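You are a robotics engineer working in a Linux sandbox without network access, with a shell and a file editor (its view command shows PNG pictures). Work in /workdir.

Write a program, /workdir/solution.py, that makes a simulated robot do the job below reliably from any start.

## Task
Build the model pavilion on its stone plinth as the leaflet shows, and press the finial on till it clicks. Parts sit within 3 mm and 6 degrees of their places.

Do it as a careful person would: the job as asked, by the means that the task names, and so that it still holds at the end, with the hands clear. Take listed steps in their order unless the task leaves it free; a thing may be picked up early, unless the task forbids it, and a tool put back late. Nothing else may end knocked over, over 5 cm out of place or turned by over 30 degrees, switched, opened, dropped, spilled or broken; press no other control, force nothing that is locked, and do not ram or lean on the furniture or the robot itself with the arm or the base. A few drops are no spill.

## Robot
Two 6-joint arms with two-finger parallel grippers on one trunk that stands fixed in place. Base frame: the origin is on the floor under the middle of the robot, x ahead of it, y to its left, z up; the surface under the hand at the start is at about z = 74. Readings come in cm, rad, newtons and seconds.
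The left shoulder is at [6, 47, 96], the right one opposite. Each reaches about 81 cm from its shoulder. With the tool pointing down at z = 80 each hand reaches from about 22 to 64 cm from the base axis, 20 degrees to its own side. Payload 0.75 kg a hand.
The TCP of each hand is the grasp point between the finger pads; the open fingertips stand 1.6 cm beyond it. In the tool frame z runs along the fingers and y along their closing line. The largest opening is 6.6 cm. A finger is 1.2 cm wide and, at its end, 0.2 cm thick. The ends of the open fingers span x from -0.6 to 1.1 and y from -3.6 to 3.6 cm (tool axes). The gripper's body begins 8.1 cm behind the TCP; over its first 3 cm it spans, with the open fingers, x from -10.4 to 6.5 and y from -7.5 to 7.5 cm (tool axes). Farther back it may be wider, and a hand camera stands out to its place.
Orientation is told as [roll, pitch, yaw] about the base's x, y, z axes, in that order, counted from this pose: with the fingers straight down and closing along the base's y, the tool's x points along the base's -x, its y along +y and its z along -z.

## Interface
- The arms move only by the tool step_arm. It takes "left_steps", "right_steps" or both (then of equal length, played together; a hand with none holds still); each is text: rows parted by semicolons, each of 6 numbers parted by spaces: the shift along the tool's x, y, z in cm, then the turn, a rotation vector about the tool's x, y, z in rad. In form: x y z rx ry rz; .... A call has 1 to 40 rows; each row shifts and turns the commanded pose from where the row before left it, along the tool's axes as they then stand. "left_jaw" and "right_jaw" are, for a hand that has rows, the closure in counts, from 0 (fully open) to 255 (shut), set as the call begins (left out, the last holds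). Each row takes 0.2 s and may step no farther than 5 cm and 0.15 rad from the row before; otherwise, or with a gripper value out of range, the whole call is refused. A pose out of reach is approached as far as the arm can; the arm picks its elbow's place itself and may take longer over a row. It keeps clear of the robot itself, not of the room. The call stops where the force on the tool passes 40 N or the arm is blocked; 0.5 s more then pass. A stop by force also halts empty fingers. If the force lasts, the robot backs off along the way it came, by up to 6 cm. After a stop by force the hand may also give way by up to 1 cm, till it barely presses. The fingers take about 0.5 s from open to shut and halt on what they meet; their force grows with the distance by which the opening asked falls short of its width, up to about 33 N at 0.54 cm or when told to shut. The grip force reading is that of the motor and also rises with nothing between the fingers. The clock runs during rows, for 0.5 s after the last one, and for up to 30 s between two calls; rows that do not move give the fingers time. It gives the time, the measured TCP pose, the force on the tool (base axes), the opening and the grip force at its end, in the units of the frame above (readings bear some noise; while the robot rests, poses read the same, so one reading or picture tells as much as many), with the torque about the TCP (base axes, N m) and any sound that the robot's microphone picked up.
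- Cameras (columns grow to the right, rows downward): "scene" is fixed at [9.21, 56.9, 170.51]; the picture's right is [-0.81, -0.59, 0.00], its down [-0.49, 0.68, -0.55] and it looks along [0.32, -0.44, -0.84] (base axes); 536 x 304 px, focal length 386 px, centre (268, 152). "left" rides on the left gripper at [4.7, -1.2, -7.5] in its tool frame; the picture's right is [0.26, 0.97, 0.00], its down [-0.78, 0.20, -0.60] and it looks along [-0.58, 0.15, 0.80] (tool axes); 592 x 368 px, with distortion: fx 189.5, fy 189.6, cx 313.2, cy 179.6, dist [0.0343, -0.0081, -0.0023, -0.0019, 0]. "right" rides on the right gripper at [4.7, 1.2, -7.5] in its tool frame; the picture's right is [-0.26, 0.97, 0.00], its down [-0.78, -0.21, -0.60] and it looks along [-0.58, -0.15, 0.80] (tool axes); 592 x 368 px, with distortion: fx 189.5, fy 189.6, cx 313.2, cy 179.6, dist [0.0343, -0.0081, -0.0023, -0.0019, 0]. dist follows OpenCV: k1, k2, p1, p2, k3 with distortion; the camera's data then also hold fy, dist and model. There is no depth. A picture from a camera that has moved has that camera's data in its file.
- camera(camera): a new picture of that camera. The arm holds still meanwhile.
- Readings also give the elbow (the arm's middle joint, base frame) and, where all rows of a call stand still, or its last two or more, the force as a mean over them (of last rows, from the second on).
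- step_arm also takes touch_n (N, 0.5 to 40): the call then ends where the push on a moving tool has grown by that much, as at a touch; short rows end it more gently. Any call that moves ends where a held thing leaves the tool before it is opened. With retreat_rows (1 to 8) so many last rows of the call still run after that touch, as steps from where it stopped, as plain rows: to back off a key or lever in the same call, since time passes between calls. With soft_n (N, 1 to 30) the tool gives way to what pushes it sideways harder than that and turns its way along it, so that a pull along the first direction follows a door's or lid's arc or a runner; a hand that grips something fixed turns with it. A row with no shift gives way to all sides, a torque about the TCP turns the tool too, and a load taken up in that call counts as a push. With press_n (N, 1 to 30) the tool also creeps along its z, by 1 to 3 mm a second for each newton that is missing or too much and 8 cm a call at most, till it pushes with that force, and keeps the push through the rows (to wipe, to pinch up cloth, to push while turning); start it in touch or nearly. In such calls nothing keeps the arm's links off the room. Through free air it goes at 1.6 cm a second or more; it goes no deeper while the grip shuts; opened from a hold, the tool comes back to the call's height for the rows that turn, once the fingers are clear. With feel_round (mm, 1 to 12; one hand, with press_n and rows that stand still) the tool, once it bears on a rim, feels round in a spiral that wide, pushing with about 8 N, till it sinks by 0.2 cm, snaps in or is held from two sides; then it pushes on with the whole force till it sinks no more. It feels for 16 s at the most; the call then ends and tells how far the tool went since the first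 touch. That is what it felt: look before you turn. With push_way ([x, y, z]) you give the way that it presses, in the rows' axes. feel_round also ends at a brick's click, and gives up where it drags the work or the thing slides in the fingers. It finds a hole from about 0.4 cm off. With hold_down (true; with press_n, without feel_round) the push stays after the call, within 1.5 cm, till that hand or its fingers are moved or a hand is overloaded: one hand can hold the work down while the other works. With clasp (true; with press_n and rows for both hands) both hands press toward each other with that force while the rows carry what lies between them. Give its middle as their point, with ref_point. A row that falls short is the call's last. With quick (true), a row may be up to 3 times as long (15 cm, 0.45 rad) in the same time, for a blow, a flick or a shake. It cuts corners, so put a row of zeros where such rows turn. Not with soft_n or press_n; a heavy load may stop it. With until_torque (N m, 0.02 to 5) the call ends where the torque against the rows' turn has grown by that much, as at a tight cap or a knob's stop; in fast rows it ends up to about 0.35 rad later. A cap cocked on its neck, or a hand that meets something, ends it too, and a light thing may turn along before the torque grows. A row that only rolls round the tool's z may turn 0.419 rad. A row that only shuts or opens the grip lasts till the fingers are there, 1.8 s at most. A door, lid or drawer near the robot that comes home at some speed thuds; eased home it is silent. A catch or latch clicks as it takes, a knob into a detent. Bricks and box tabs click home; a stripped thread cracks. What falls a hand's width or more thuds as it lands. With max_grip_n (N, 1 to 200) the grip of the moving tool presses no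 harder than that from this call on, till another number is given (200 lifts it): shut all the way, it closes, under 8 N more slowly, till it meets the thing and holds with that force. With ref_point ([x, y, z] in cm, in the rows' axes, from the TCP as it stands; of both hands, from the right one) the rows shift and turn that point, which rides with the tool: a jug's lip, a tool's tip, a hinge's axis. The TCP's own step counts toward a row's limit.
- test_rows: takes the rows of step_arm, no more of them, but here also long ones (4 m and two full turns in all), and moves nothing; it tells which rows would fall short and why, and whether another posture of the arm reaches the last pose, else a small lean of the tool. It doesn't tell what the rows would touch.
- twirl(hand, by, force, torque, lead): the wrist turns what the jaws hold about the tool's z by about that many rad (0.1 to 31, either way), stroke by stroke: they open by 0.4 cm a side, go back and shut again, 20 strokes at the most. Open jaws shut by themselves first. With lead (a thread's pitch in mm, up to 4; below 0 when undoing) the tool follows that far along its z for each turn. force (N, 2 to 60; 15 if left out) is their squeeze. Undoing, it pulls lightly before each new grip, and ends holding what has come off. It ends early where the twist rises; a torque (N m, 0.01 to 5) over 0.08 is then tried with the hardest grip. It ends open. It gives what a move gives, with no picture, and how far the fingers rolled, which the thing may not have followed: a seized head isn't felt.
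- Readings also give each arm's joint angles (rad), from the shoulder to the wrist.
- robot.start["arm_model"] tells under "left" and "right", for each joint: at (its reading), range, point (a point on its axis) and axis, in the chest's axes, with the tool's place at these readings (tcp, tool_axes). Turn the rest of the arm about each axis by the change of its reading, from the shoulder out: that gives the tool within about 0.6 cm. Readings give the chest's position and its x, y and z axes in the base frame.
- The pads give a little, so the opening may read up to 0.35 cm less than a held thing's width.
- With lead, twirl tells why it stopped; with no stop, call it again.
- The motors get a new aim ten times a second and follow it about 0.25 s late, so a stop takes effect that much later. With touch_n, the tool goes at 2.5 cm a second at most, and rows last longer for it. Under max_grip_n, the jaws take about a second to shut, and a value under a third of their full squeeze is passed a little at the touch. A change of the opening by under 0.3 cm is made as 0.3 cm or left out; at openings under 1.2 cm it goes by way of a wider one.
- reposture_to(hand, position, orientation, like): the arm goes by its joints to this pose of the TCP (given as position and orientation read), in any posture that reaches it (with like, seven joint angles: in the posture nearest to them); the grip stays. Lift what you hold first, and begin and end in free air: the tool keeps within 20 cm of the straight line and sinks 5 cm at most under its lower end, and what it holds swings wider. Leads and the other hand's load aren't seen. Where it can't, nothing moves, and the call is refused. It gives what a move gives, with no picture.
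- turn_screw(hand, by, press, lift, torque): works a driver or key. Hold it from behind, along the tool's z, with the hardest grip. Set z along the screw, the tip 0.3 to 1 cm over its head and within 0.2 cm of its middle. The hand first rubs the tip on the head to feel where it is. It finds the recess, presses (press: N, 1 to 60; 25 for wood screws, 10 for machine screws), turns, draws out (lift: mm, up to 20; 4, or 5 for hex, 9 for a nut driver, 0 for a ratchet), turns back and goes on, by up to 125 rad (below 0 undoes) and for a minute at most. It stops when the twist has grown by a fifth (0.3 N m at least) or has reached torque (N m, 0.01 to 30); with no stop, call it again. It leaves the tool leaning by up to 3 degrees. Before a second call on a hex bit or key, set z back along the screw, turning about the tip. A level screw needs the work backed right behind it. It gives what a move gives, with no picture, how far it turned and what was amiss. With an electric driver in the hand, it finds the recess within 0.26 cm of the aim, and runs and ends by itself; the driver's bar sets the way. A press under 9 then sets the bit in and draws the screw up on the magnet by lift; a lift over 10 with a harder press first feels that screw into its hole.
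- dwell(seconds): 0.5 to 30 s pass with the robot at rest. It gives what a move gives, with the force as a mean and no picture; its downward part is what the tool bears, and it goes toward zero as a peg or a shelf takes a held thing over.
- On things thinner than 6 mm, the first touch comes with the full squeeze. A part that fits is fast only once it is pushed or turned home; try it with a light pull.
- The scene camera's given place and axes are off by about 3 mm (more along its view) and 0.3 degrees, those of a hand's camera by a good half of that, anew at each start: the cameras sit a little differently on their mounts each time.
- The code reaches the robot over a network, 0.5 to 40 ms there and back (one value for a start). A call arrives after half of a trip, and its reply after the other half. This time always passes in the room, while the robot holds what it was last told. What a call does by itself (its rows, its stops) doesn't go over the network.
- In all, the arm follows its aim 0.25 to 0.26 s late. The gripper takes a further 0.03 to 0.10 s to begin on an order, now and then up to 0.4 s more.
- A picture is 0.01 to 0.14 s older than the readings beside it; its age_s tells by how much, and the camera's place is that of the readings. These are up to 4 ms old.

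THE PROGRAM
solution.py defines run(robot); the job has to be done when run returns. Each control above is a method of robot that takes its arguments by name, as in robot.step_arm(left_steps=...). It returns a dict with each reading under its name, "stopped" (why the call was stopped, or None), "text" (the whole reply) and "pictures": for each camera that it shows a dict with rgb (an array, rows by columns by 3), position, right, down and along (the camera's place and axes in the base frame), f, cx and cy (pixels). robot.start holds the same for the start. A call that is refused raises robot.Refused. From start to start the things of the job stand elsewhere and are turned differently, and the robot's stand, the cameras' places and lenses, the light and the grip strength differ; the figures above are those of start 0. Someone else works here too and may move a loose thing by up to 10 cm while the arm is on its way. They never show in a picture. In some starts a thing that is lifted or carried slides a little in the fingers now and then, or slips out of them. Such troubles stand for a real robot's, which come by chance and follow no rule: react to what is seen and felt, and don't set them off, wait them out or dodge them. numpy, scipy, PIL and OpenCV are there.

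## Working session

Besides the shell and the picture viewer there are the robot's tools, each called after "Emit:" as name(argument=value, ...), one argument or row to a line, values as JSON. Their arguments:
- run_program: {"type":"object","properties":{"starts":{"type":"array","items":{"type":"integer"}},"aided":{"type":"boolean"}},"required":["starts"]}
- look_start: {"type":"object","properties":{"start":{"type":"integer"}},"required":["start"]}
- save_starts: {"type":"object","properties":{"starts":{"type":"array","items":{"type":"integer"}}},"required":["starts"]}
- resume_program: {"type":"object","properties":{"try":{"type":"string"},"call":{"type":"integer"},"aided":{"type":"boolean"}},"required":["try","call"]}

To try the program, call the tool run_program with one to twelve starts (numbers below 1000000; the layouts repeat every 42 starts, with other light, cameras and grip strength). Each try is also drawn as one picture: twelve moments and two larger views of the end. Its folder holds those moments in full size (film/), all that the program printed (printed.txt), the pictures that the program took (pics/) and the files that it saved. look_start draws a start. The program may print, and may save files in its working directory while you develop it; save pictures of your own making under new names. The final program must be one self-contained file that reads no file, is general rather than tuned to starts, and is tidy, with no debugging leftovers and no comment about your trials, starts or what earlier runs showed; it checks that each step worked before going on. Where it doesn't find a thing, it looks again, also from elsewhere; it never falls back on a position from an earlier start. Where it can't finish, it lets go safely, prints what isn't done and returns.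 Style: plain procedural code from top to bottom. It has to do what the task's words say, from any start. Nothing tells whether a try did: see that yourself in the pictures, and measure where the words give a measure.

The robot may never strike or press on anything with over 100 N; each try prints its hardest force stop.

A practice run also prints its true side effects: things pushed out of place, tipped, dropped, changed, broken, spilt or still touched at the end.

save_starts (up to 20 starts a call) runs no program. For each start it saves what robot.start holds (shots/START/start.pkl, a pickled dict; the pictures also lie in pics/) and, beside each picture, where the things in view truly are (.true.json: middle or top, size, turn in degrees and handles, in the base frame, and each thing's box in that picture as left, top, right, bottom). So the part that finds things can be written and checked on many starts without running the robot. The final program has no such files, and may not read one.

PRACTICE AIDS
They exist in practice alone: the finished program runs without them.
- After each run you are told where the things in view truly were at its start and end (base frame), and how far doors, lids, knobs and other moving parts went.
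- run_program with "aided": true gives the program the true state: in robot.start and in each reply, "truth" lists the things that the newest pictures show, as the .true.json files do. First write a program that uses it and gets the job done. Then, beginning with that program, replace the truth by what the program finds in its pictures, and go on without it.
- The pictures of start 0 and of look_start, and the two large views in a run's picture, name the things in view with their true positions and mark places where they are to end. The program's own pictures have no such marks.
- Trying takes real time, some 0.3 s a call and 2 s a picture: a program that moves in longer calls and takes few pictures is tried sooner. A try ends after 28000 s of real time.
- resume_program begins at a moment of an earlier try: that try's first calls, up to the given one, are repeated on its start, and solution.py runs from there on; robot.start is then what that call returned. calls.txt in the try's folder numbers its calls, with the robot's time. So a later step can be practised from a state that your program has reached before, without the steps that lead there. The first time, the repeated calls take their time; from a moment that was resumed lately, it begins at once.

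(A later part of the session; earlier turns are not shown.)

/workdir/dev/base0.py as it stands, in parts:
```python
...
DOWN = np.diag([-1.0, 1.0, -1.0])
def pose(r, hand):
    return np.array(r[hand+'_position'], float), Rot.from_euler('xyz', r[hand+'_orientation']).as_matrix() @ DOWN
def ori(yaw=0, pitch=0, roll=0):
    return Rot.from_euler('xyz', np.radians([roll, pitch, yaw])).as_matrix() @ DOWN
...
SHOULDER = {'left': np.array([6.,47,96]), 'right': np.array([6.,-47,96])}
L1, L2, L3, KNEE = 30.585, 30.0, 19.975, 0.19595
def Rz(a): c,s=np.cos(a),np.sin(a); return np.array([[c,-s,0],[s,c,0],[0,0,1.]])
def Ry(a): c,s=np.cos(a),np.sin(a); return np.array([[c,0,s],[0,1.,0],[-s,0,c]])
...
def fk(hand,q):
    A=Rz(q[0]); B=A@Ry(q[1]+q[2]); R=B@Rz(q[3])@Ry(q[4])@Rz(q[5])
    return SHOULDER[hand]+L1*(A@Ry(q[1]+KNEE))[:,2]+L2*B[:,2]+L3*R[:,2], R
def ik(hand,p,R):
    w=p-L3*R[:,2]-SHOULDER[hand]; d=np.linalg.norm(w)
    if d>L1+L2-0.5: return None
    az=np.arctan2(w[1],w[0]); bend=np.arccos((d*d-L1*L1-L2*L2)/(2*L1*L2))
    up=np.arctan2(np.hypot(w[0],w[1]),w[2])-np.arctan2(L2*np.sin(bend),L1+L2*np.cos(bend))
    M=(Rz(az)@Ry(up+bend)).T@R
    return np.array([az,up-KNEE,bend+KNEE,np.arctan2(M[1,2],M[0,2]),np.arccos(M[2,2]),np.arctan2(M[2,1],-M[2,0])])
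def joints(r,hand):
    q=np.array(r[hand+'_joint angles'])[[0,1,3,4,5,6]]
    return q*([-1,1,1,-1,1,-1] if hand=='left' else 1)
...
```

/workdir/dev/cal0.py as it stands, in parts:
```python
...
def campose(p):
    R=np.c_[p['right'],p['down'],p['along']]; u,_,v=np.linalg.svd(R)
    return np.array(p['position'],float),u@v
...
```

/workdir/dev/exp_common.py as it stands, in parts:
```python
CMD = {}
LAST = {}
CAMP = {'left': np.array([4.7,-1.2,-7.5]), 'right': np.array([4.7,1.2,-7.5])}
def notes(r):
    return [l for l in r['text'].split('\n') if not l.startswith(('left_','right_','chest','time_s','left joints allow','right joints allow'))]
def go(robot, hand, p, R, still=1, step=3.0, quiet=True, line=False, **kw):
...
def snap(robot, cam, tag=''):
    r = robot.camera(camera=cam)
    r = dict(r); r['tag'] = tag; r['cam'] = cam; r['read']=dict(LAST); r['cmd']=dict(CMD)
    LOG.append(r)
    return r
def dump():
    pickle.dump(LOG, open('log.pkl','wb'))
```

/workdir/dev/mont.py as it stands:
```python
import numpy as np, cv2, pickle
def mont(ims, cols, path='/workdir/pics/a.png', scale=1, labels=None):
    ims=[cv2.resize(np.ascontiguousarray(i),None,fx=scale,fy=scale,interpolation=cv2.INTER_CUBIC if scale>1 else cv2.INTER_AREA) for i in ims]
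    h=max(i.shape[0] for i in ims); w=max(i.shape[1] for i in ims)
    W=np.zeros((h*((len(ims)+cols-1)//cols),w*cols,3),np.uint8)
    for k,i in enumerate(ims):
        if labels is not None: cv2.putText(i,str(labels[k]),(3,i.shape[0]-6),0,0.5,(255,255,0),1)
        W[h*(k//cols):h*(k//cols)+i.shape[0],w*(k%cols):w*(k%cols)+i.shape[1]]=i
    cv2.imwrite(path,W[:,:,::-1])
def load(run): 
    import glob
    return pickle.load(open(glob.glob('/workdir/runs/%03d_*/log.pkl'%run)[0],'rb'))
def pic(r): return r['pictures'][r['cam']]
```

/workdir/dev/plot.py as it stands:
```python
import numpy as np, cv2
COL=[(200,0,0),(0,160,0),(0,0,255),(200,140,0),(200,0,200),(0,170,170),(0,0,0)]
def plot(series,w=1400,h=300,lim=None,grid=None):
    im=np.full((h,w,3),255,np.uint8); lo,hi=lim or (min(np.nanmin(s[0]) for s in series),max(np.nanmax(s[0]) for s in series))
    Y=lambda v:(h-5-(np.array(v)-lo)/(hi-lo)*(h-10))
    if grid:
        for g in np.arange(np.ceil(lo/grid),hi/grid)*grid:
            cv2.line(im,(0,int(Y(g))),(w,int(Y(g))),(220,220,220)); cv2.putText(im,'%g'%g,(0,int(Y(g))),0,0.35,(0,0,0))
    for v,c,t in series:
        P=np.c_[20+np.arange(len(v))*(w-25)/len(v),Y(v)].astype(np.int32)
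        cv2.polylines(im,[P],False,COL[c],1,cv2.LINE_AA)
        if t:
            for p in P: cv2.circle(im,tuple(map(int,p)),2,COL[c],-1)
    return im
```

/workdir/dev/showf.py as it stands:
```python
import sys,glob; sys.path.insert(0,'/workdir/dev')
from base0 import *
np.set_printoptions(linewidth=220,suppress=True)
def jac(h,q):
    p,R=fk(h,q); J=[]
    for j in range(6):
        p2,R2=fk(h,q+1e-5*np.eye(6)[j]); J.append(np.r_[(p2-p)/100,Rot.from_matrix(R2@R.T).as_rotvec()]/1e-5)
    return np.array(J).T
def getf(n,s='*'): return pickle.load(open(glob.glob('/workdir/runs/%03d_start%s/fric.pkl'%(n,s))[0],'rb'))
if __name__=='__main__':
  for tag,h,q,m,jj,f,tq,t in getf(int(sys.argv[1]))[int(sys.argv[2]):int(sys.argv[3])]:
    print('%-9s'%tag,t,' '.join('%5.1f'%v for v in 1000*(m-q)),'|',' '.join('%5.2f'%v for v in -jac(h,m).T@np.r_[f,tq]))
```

View /workdir/pics/a.png

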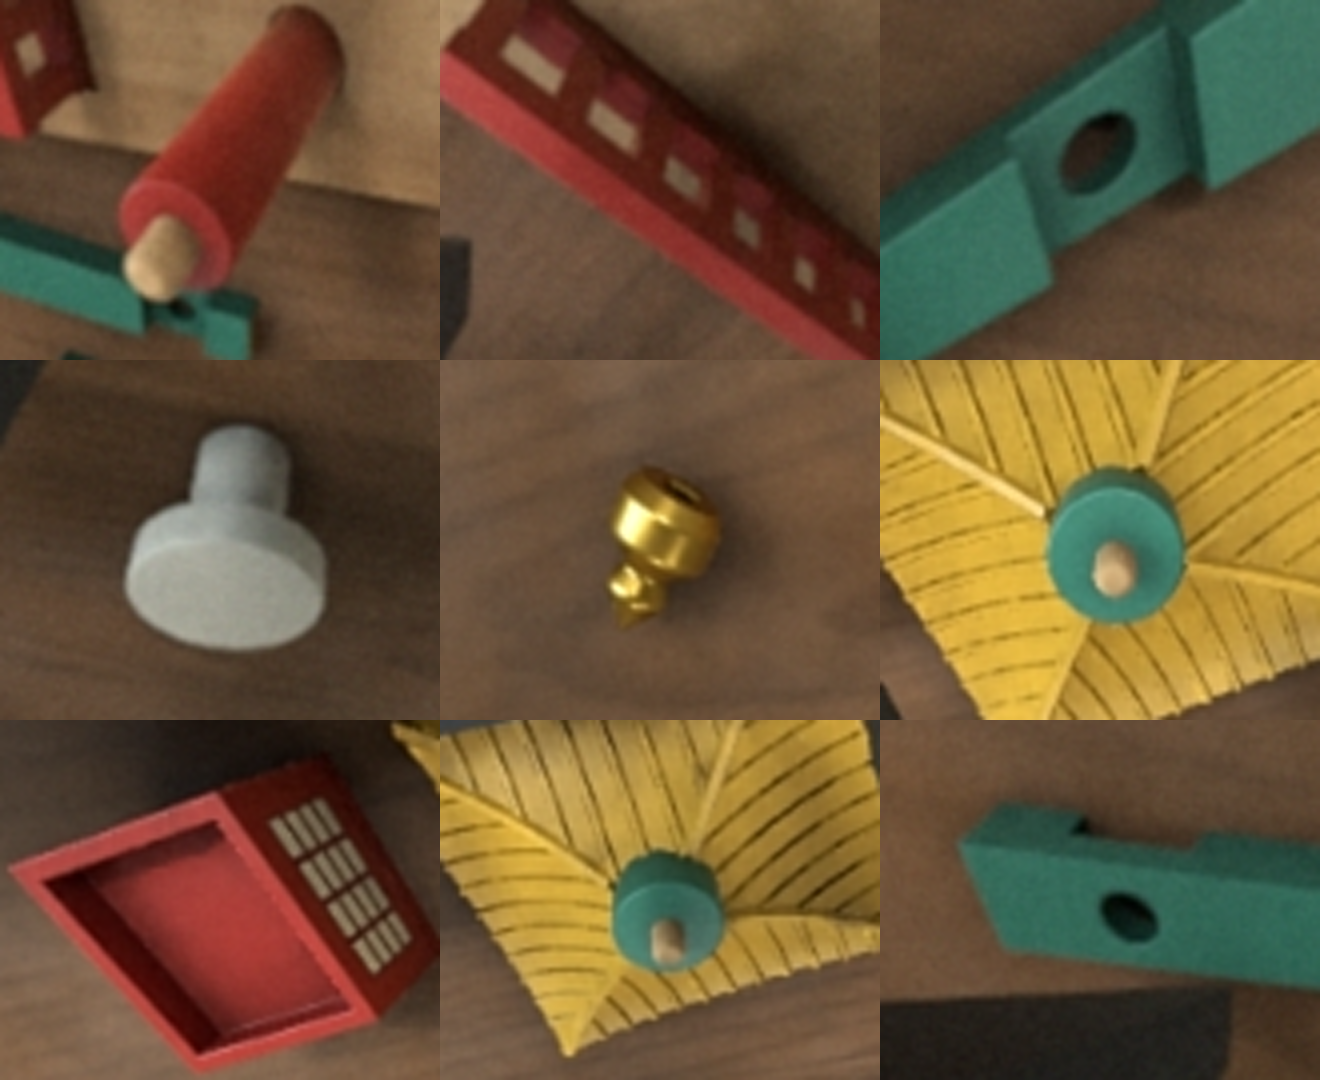

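```bash
cd /workdir; sed -i "s/'left joints allow'/'stops so','left joints allow'/" dev/exp_common.py; cat > dev/e5.py <<'EOF'
def run(robot):
    for h in ('left','right'): CMD[h] = pose(robot.start, h)
    go(robot,'left',[30,47,100],ori(0))
    F=[]; h='right'
    def rec(tag,r): F.append((tag,h,ik(h,*CMD[h]),ik(h,*pose(r,h)),joints(r,h),r[h+'_ft_force'],r[h+'_torque'],r['time_s']))
    R=ori(45,-30)
    for tag,kw in [('one',{}),('ten',dict(step=0.0101)),('touch',dict(touch_n=20)),('soft',dict(soft_n=25)),('quick',dict(quick=True))]:
        go(robot,h,[50,-3,90],R); go(robot,h,[50,-3,86],R,line=True)
        for k in range(16):
            rec(tag,go(robot,h,[50,-3,86-0.1*k],R,line=True,still=2,**kw))
    for k in range(16):
        r=robot.reposture_to(hand=h,position=[50,-3,84-0.1*k],orientation=[0,-0.5236,0.7854],like=LAST[h+'_joint angles']); CMD[h]=(np.array([50,-3,84-0.1*k]),R); rec('rep',r)
    print(notes(r))
    pickle.dump(F,open('fric.pkl','wb'))
    go(robot,h,[50,-15,92],ori(-10,-30))
    go(robot,'left',[55,30,95],ori(0,-60))
    for jaw in (0,40,80,120,160,200,230,255):
        for h in ('left','right'):
            r=go(robot,h,*CMD[h],jaw=jaw,still=3); print(jaw,r[h+'_width'],end='; ')
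            if jaw in (0,120,200,255): snap(robot,h,'jaw')
    go(robot,'right',[45,-8,92],ori(45,0),jaw=0)
    go(robot,'left',[38,8,90],ori(-45,-55),jaw=0)
    for yaw in (30,75,120,165,-15,-60):
        go(robot,'right',[45,-8,92],ori(yaw,0)); snap(robot,'left','grip')
    go(robot,'left',[30,47,100],ori(0))
    rng=np.random.default_rng(0)
    for h,name,c,dist,zmin in [('right','big',[44.9,-33.4,77],19,83),('right','small',[24.5,-34.1,77],14,82),('right','lantern',[22.8,-44.3,76],13,82),('right','finial',[40.1,-55.9,75],11,78.5),
            ('left','col',[32.5,28.8,82],15,89),('left','rail',[31.2,8.8,78],13,82.5),('left','beam',[36.2,38.4,75],14,79),('left','table',[61.7,19.3,76],13,80.5)]:
        if name=='col': go(robot,'right',[30,-47,100],ori(0))
        k=0;c=np.array(c); tries=0
        along=np.array([-0.58,0.15 if h=='left' else -0.15,0.8])
        while k<8:
            tries+=1
            az=np.arctan2(*(c-SHOULDER[h])[[1,0]])
            R=Rz(az+rng.uniform(-2.8,2.8))@Ry(-rng.uniform(-0.2,0.7))@DOWN
            v=R@(along+np.array([0.35,0,0.25])*rng.uniform(0,1)); v/=np.linalg.norm(v)
            p=c-v*(dist+tries/500)-R@CAMP[h]
            q=ik(h,p,R)
            if q is None or abs(q[5])>2.7 or q[1]>1.15 or p[2]<zmin or abs(q[3])>1.8 or q[4]<0.4 or q[4]>2 or (p-10*R[:,2])[0]<28: continue
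            if h=='left' and name!='col' and np.linalg.norm((p-9*R[:,2])[:2]-[30,25.6])<17: continue
            if k%2 and v[2]<-0.7 and tries<2000: continue
            tries=0
            for qq in (ik(h,*CMD[h]),q):
                qa=qq.copy()
                while fk(h,qa)[0][2]<(92 if h=='left' else 86): qa[1]-=0.03
                go(robot,h,*fk(h,qa),still=0,step=4.5)
            go(robot,h,p,R,still=2); snap(robot,h,name); k+=1
    dump()
EOF
cat dev/base0.py dev/exp_common.py dev/e5.py > solution.py
```

```text
(no output)
```

Emit:
run_program(
  starts=[14],
  aided=true,
)

```text
start 14: the program ran to its end; ended at 590 s after 405 calls; force stops 0; side effects: none; picture: runs/011_start14/film.png
truly, at the start (base frame, cm): stone plinth middle [39.3, -9.1, 75.2], turned 55.0 degrees; pavilion column middle [32.5, 28.8, 80.2], turned -86.0 degrees; pavilion column middle [32.9, 23.2, 80.2], turned -86.0 degrees; pavilion column middle [26.9, 28.4, 80.2], turned -86.0 degrees; pavilion column middle [27.3, 22.8, 80.2], turned -86.0 degrees; pavilion railing middle [30.5, 17.8, 77.1], turned 4.0 degrees; pavilion railing middle [30.8, 13.3, 77.1], turned 4.0 degrees; pavilion railing middle [31.2, 8.8, 77.1], turned 4.0 degrees; model table middle [61.7, 19.3, 75.9], turned 143.0 degrees; pavilion beam middle [36.2, 38.4, 74.7], turned -43.0 degrees; pavilion beam middle [39.9, 13.7, 74.7], turned -96.0 degrees; pavilion beam middle [46.4, 22.1, 74.7], turned -108.0 degrees; pavilion beam middle [55.6, 19.7, 74.7], turned -84.0 degrees; large pavilion roof middle [44.9, -33.4, 76.6], turned -88.0 degrees; pavilion lantern middle [22.8, -44.3, 75.9], turned 4.0 degrees; small pavilion roof middle [24.5, -34.1, 76.7], turned -79.0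 degrees
truly, at the end (base frame, cm): stone plinth middle [39.3, -9.1, 75.2], turned 55.0 degrees; pavilion column middle [27.3, 22.8, 80.2], turned -86.0 degrees; pavilion railing middle [30.5, 17.8, 77.1], turned 4.0 degrees; pavilion railing middle [30.8, 13.3, 77.1], turned 4.0 degrees; pavilion railing middle [31.2, 8.8, 77.1], turned 4.0 degrees; model table middle [61.7, 19.3, 75.9], turned 143.0 degrees; pavilion beam middle [36.2, 38.4, 74.7], turned -43.0 degrees; pavilion beam middle [39.9, 13.7, 74.7], turned -96.0 degrees; pavilion beam middle [46.4, 22.1, 74.7], turned -108.0 degrees; pavilion beam middle [55.6, 19.7, 74.7], turned -84.0 degrees; large pavilion roof middle [44.9, -33.4, 76.6], turned -88.0 degrees; pavilion lantern middle [22.8, -44.3, 75.9], turned 4.0 degrees; small pavilion roof middle [24.5, -34.1, 76.7], turned -79.0 degrees; roof finial middle [40.1, -55.9, 75.1], turned -44.0 degrees; moss jar middle [87.5, 30.0, 79.4], turned -90.0 degrees; lid middle [87.5, 30.0, 84.4], turned -90.0 degrees
[]
0 6.6; 0 6.6; 40 5.59; 40 5.59; 80 4.51; 80 4.51; 120 3.5; 120 3.5; 160 2.5; 160 2.5; 200 1.39; 200 1.39; 230 0.59; 230 0.59; 255 0.0; 255 0.0; solution.py:36: RuntimeWarning: invalid value encountered in arccos
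  az=np.arctan2(w[1],w[0]); bend=np.arccos((d*d-L1*L1-L2*L2)/(2*L1*L2))
```

```bash
cd /workdir/dev; python3 -c "
from showf import *
from plot import *
from mont import *
F=getf(11); q=np.array([f[2] for f in F]); m=np.array([f[3] for f in F]); A=Rz(q[0][0])
e=np.array([(fk('right',y)[0]-fk('right',x)[0])@A for x,y in zip(q,m)])
mont([plot([(10*e[:,j],j,1) for j in range(3)],grid=1,lim=(-5,10)),plot([(1000*(m-q)[:,j],j,1) for j in range(6)],grid=5,lim=(-20,20))],1)
L=load(11)
mont([pic(r)['rgb'] for r in L if r['tag']=='jaw' and r['cam']=='right'][1:]+[pic(r)['rgb'][::-1,::-1] for r in L if r['tag']=='grip'],3,path='../pics/b.png')
"
```

```text
(no output)
```

View /workdir/pics/a.png

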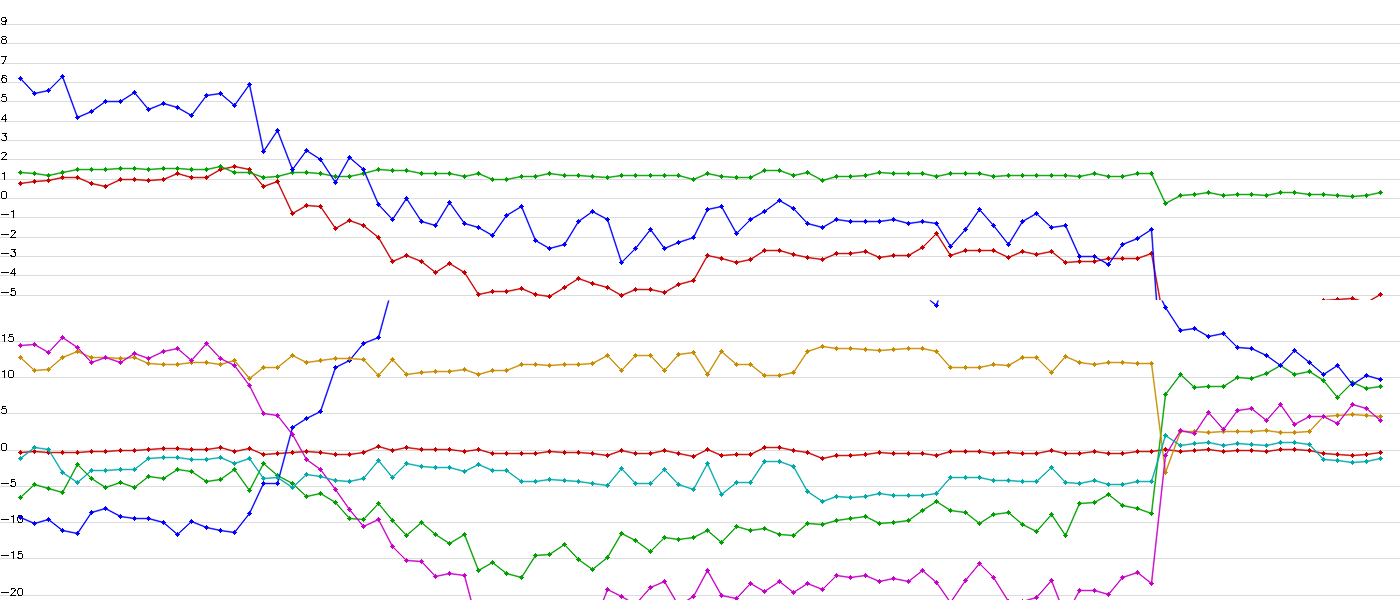

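View /workdir/pics/b.png

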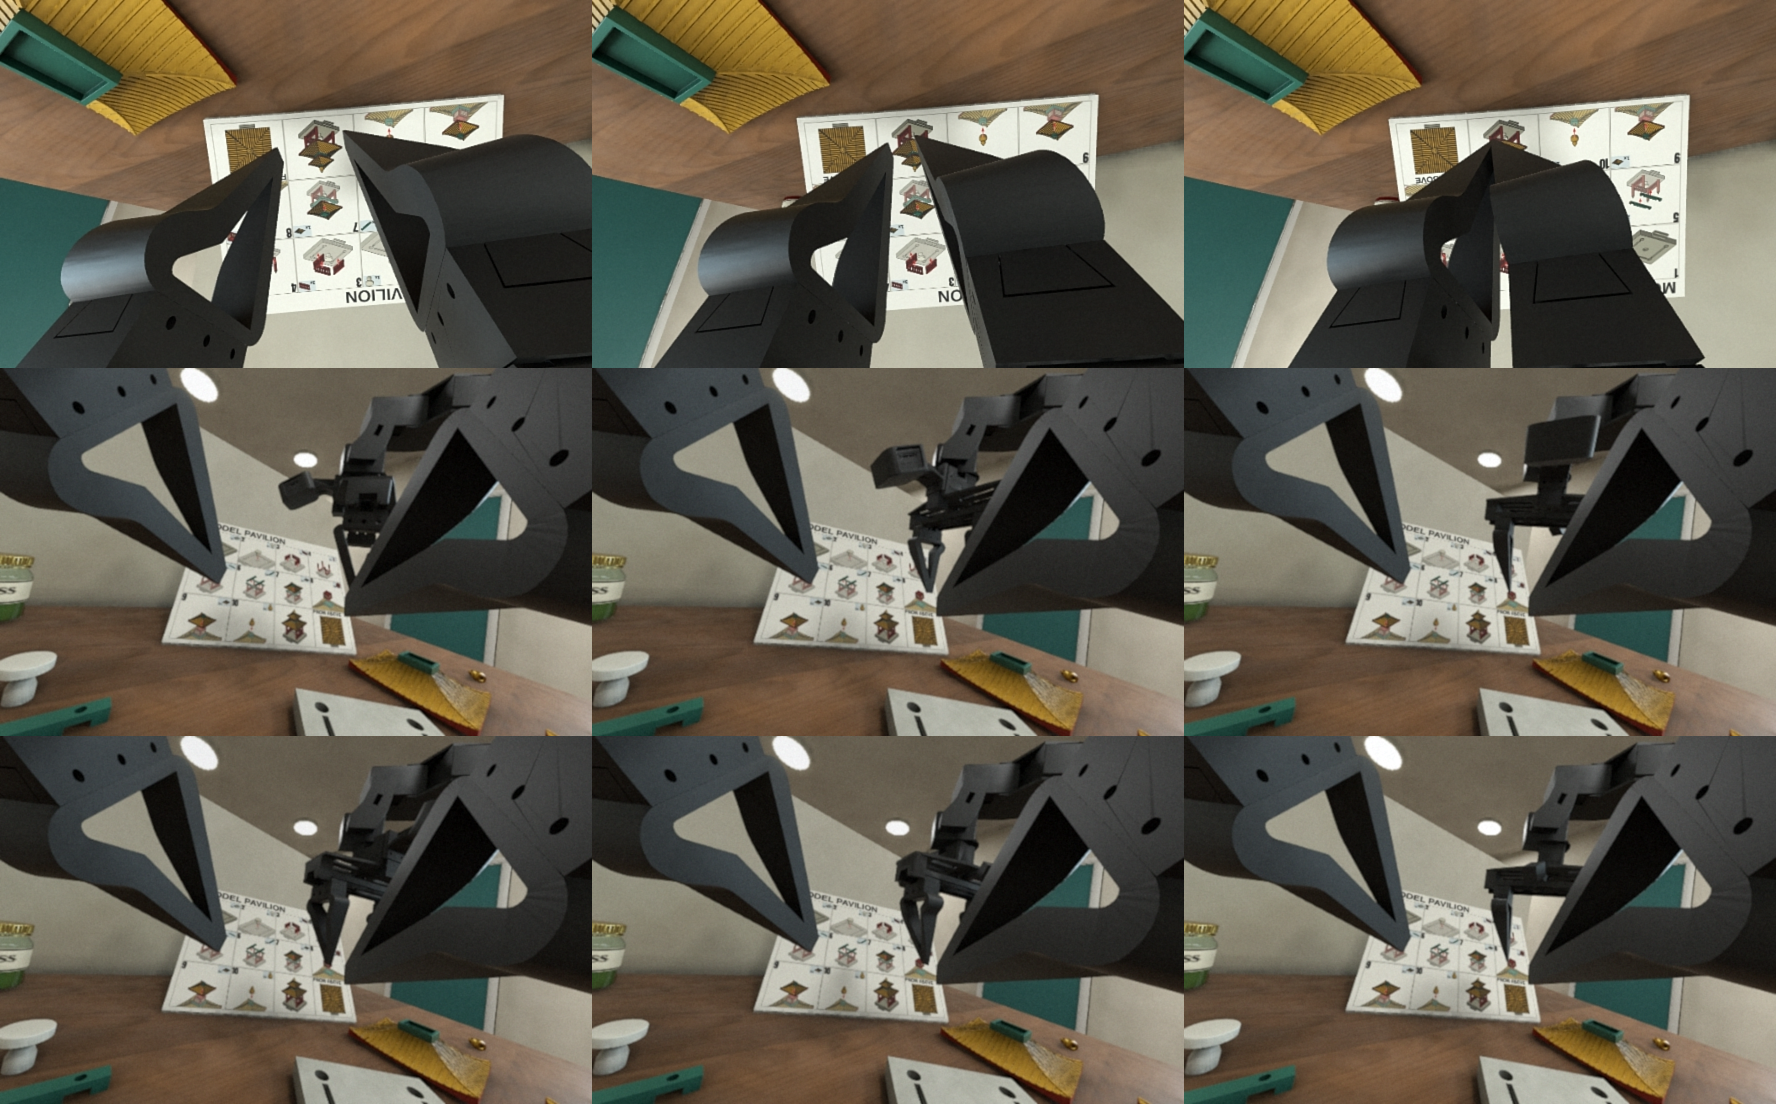

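```bash
cd /workdir/dev; cat > meas0.py <<'EOF'
from cal0 import *
L=load(7); out=pickle.load(open('cal7.pkl','rb'))
MT={'right':np.array([4.714,1.261,-7.5]),'left':np.array([4.681,-1.26,-7.603])}
MR={'right':Rot.from_rotvec([-0.44752,-0.58239,1.75667]).as_matrix(),'left':Rot.from_rotvec([-0.54512,-0.41796,1.26235]).as_matrix()}
def ik2(h,p,R):
    q=ik(h,p,R)
    if q is None:
        import base0
        w=p-L3*R[:,2]-SHOULDER[h]; d=np.linalg.norm(w)
        az=np.arctan2(w[1],w[0]); bend=np.arccos(min(1,(d*d-L1*L1-L2*L2)/(2*L1*L2)))
        up=np.arctan2(np.hypot(w[0],w[1]),w[2])-np.arctan2(L2*np.sin(bend),L1+L2*np.cos(bend))
        M=(Rz(az)@Ry(up+bend)).T@R
        q=np.array([az,up-KNEE,bend+KNEE,np.arctan2(M[1,2],M[0,2]),np.arccos(M[2,2]),np.arctan2(M[2,1],-M[2,0])])
    return q
def toq(h,p):
    c,C=campose(p); R=C@MR[h].T; return ik2(h,c-R@MT[h],R)
def truetool(h,q,x):
    p,R=fk(h,q+x[:6]); B=Rot.from_rotvec(x[15:18]).as_matrix()
    return SHOULDER[h]+B@(p-SHOULDER[h])+x[12:15],B@R
def truecam(h,q,x):
    p,R=truetool(h,q,x); return p+R@(MT[h]+x[6:9]),R@Rot.from_rotvec(x[9:12]).as_matrix()@MR[h]
if __name__=='__main__':
  X={}
  for h in ('right','left'):
    I=[i for i,r in enumerate(L) if r['cam']==h and out[i][2]>100 and r['tag']=='cal']
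    Q=[toq(h,pic(L[i])) for i in I]
    sd=np.r_[[0.03]*6,[0.17]*3,[0.003]*3,[0.5]*3,[0.01]*3]
    def res(y):
        e=[]
        for q,i in zip(Q,I):
            c,C=truecam(h,q,y*sd); e.append(np.r_[(out[i][0]-c)/.02,Rot.from_matrix(out[i][1]@C.T).as_rotvec()/.001])
        return np.r_[np.ravel(e),y]
    s=least_squares(res,np.zeros(18),loss='soft_l1'); X[h]=s.x*sd; print(h,X[h]); print(np.sqrt(np.diag(np.linalg.inv(s.jac.T@s.jac)))*sd)
  pickle.dump(X,open('X14.pkl','wb'))
  for s in range(0,40,5):
    d=pickle.load(open('/workdir/shots/%d/start.pkl'%s,'rb'))
    o=[]
    for h in ('left','right'):
        p,R=pose(d,h); c,C=campose(d['pictures'][h]); o+=list(R.T@(c-p))+list(Rot.from_matrix(R.T@C@MR[h].T).as_rotvec())
    print(np.array(o))
EOF
python3 meas0.py
```

```text
right [-0.     0.006 -0.009 -0.017  0.016 -0.007  0.13   0.017 -0.105 -0.001  0.001 -0.    -0.125  0.325 -0.094  0.001 -0.001 -0.   ]
[0.009 0.001 0.001 0.    0.    0.003 0.006 0.015 0.013 0.    0.    0.003 0.019 0.016 0.026 0.001 0.001 0.009]
left [-0.01  -0.006 -0.002  0.01   0.031  0.026  0.106  0.161  0.087 -0.001 -0.003 -0.     0.928  0.27   0.132  0.004  0.007 -0.001]
[0.01  0.002 0.001 0.    0.    0.003 0.006 0.015 0.015 0.    0.    0.003 0.028 0.019 0.032 0.001 0.001 0.01 ]
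[ 4.682 -1.273 -7.596 -0.001  0.001  0.002  4.727  1.25  -7.479 -0.002 -0.     0.003]
[ 4.679 -1.263 -7.599  0.001  0.002  0.002  4.676  1.258 -7.506 -0.001  0.001  0.003]
[ 4.669 -1.27  -7.585  0.     0.001  0.002  4.705  1.3   -7.511  0.    -0.     0.003]
[ 4.708 -1.227 -7.634  0.002  0.001  0.001  4.725  1.246 -7.519 -0.001  0.001  0.002]
[ 4.669 -1.258 -7.606  0.002  0.001  0.002  4.712  1.28  -7.504 -0.001 -0.001  0.002]
[ 4.66  -1.287 -7.615  0.     0.     0.002  4.71   1.29  -7.511 -0.001 -0.001  0.002]
[ 4.681 -1.275 -7.603  0.002 -0.001  0.001  4.712  1.274 -7.503 -0.    -0.002  0.003]
[ 4.699 -1.243 -7.614 -0.001  0.     0.002  4.713  1.221 -7.5   -0.003 -0.002  0.002]
```

```bash
cd /workdir/dev; cat > col.py <<'EOF'
from cal0 import *
ims=[];W=[]
for s in range(40):
    d=pickle.load(open('/workdir/shots/%d/start.pkl'%s,'rb'))
    for cam in ('left','right'):
        im=d['pictures'][cam]['rgb'][:150]
        lin=cv2.GaussianBlur((im/255.)**2.2,(0,0),0.8)+0.001
        a=np.log(lin[...,0]/lin[...,1]); b=np.log(lin[...,1]/lin[...,2]); ok=im.max(2)>45
        w=ok&(a>0.3)&(a<1.3)
        W.append([np.median(a[w]),np.median(b[w]),np.median(lin[...,1][w])])
        if s%5==0:
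            H=np.full((350,350,3),255,np.uint8); x=np.clip((a[ok]+2.5)*58,0,349).astype(int); y=np.clip(349-(b[ok]+1)*70,0,349).astype(int)
            for g in range(-2,4): cv2.line(H,(int((g+2.5)*58),0),(int((g+2.5)*58),350),(200,200,255) if g else (0,0,255)); cv2.line(H,(0,349-(g+1)*70),(350,349-(g+1)*70),(200,200,255) if g else (0,0,255))
            H[y,x]=im[ok]; ims.append(H)
W=np.array(W); print(W.mean(0),W.std(0),W.min(0),W.max(0))
mont(ims[:12],4)
EOF
python3 col.py
```

```text
[0.734 0.77  0.098] [0.09  0.098 0.027] [0.498 0.565 0.048] [1.047 1.044 0.199]
```

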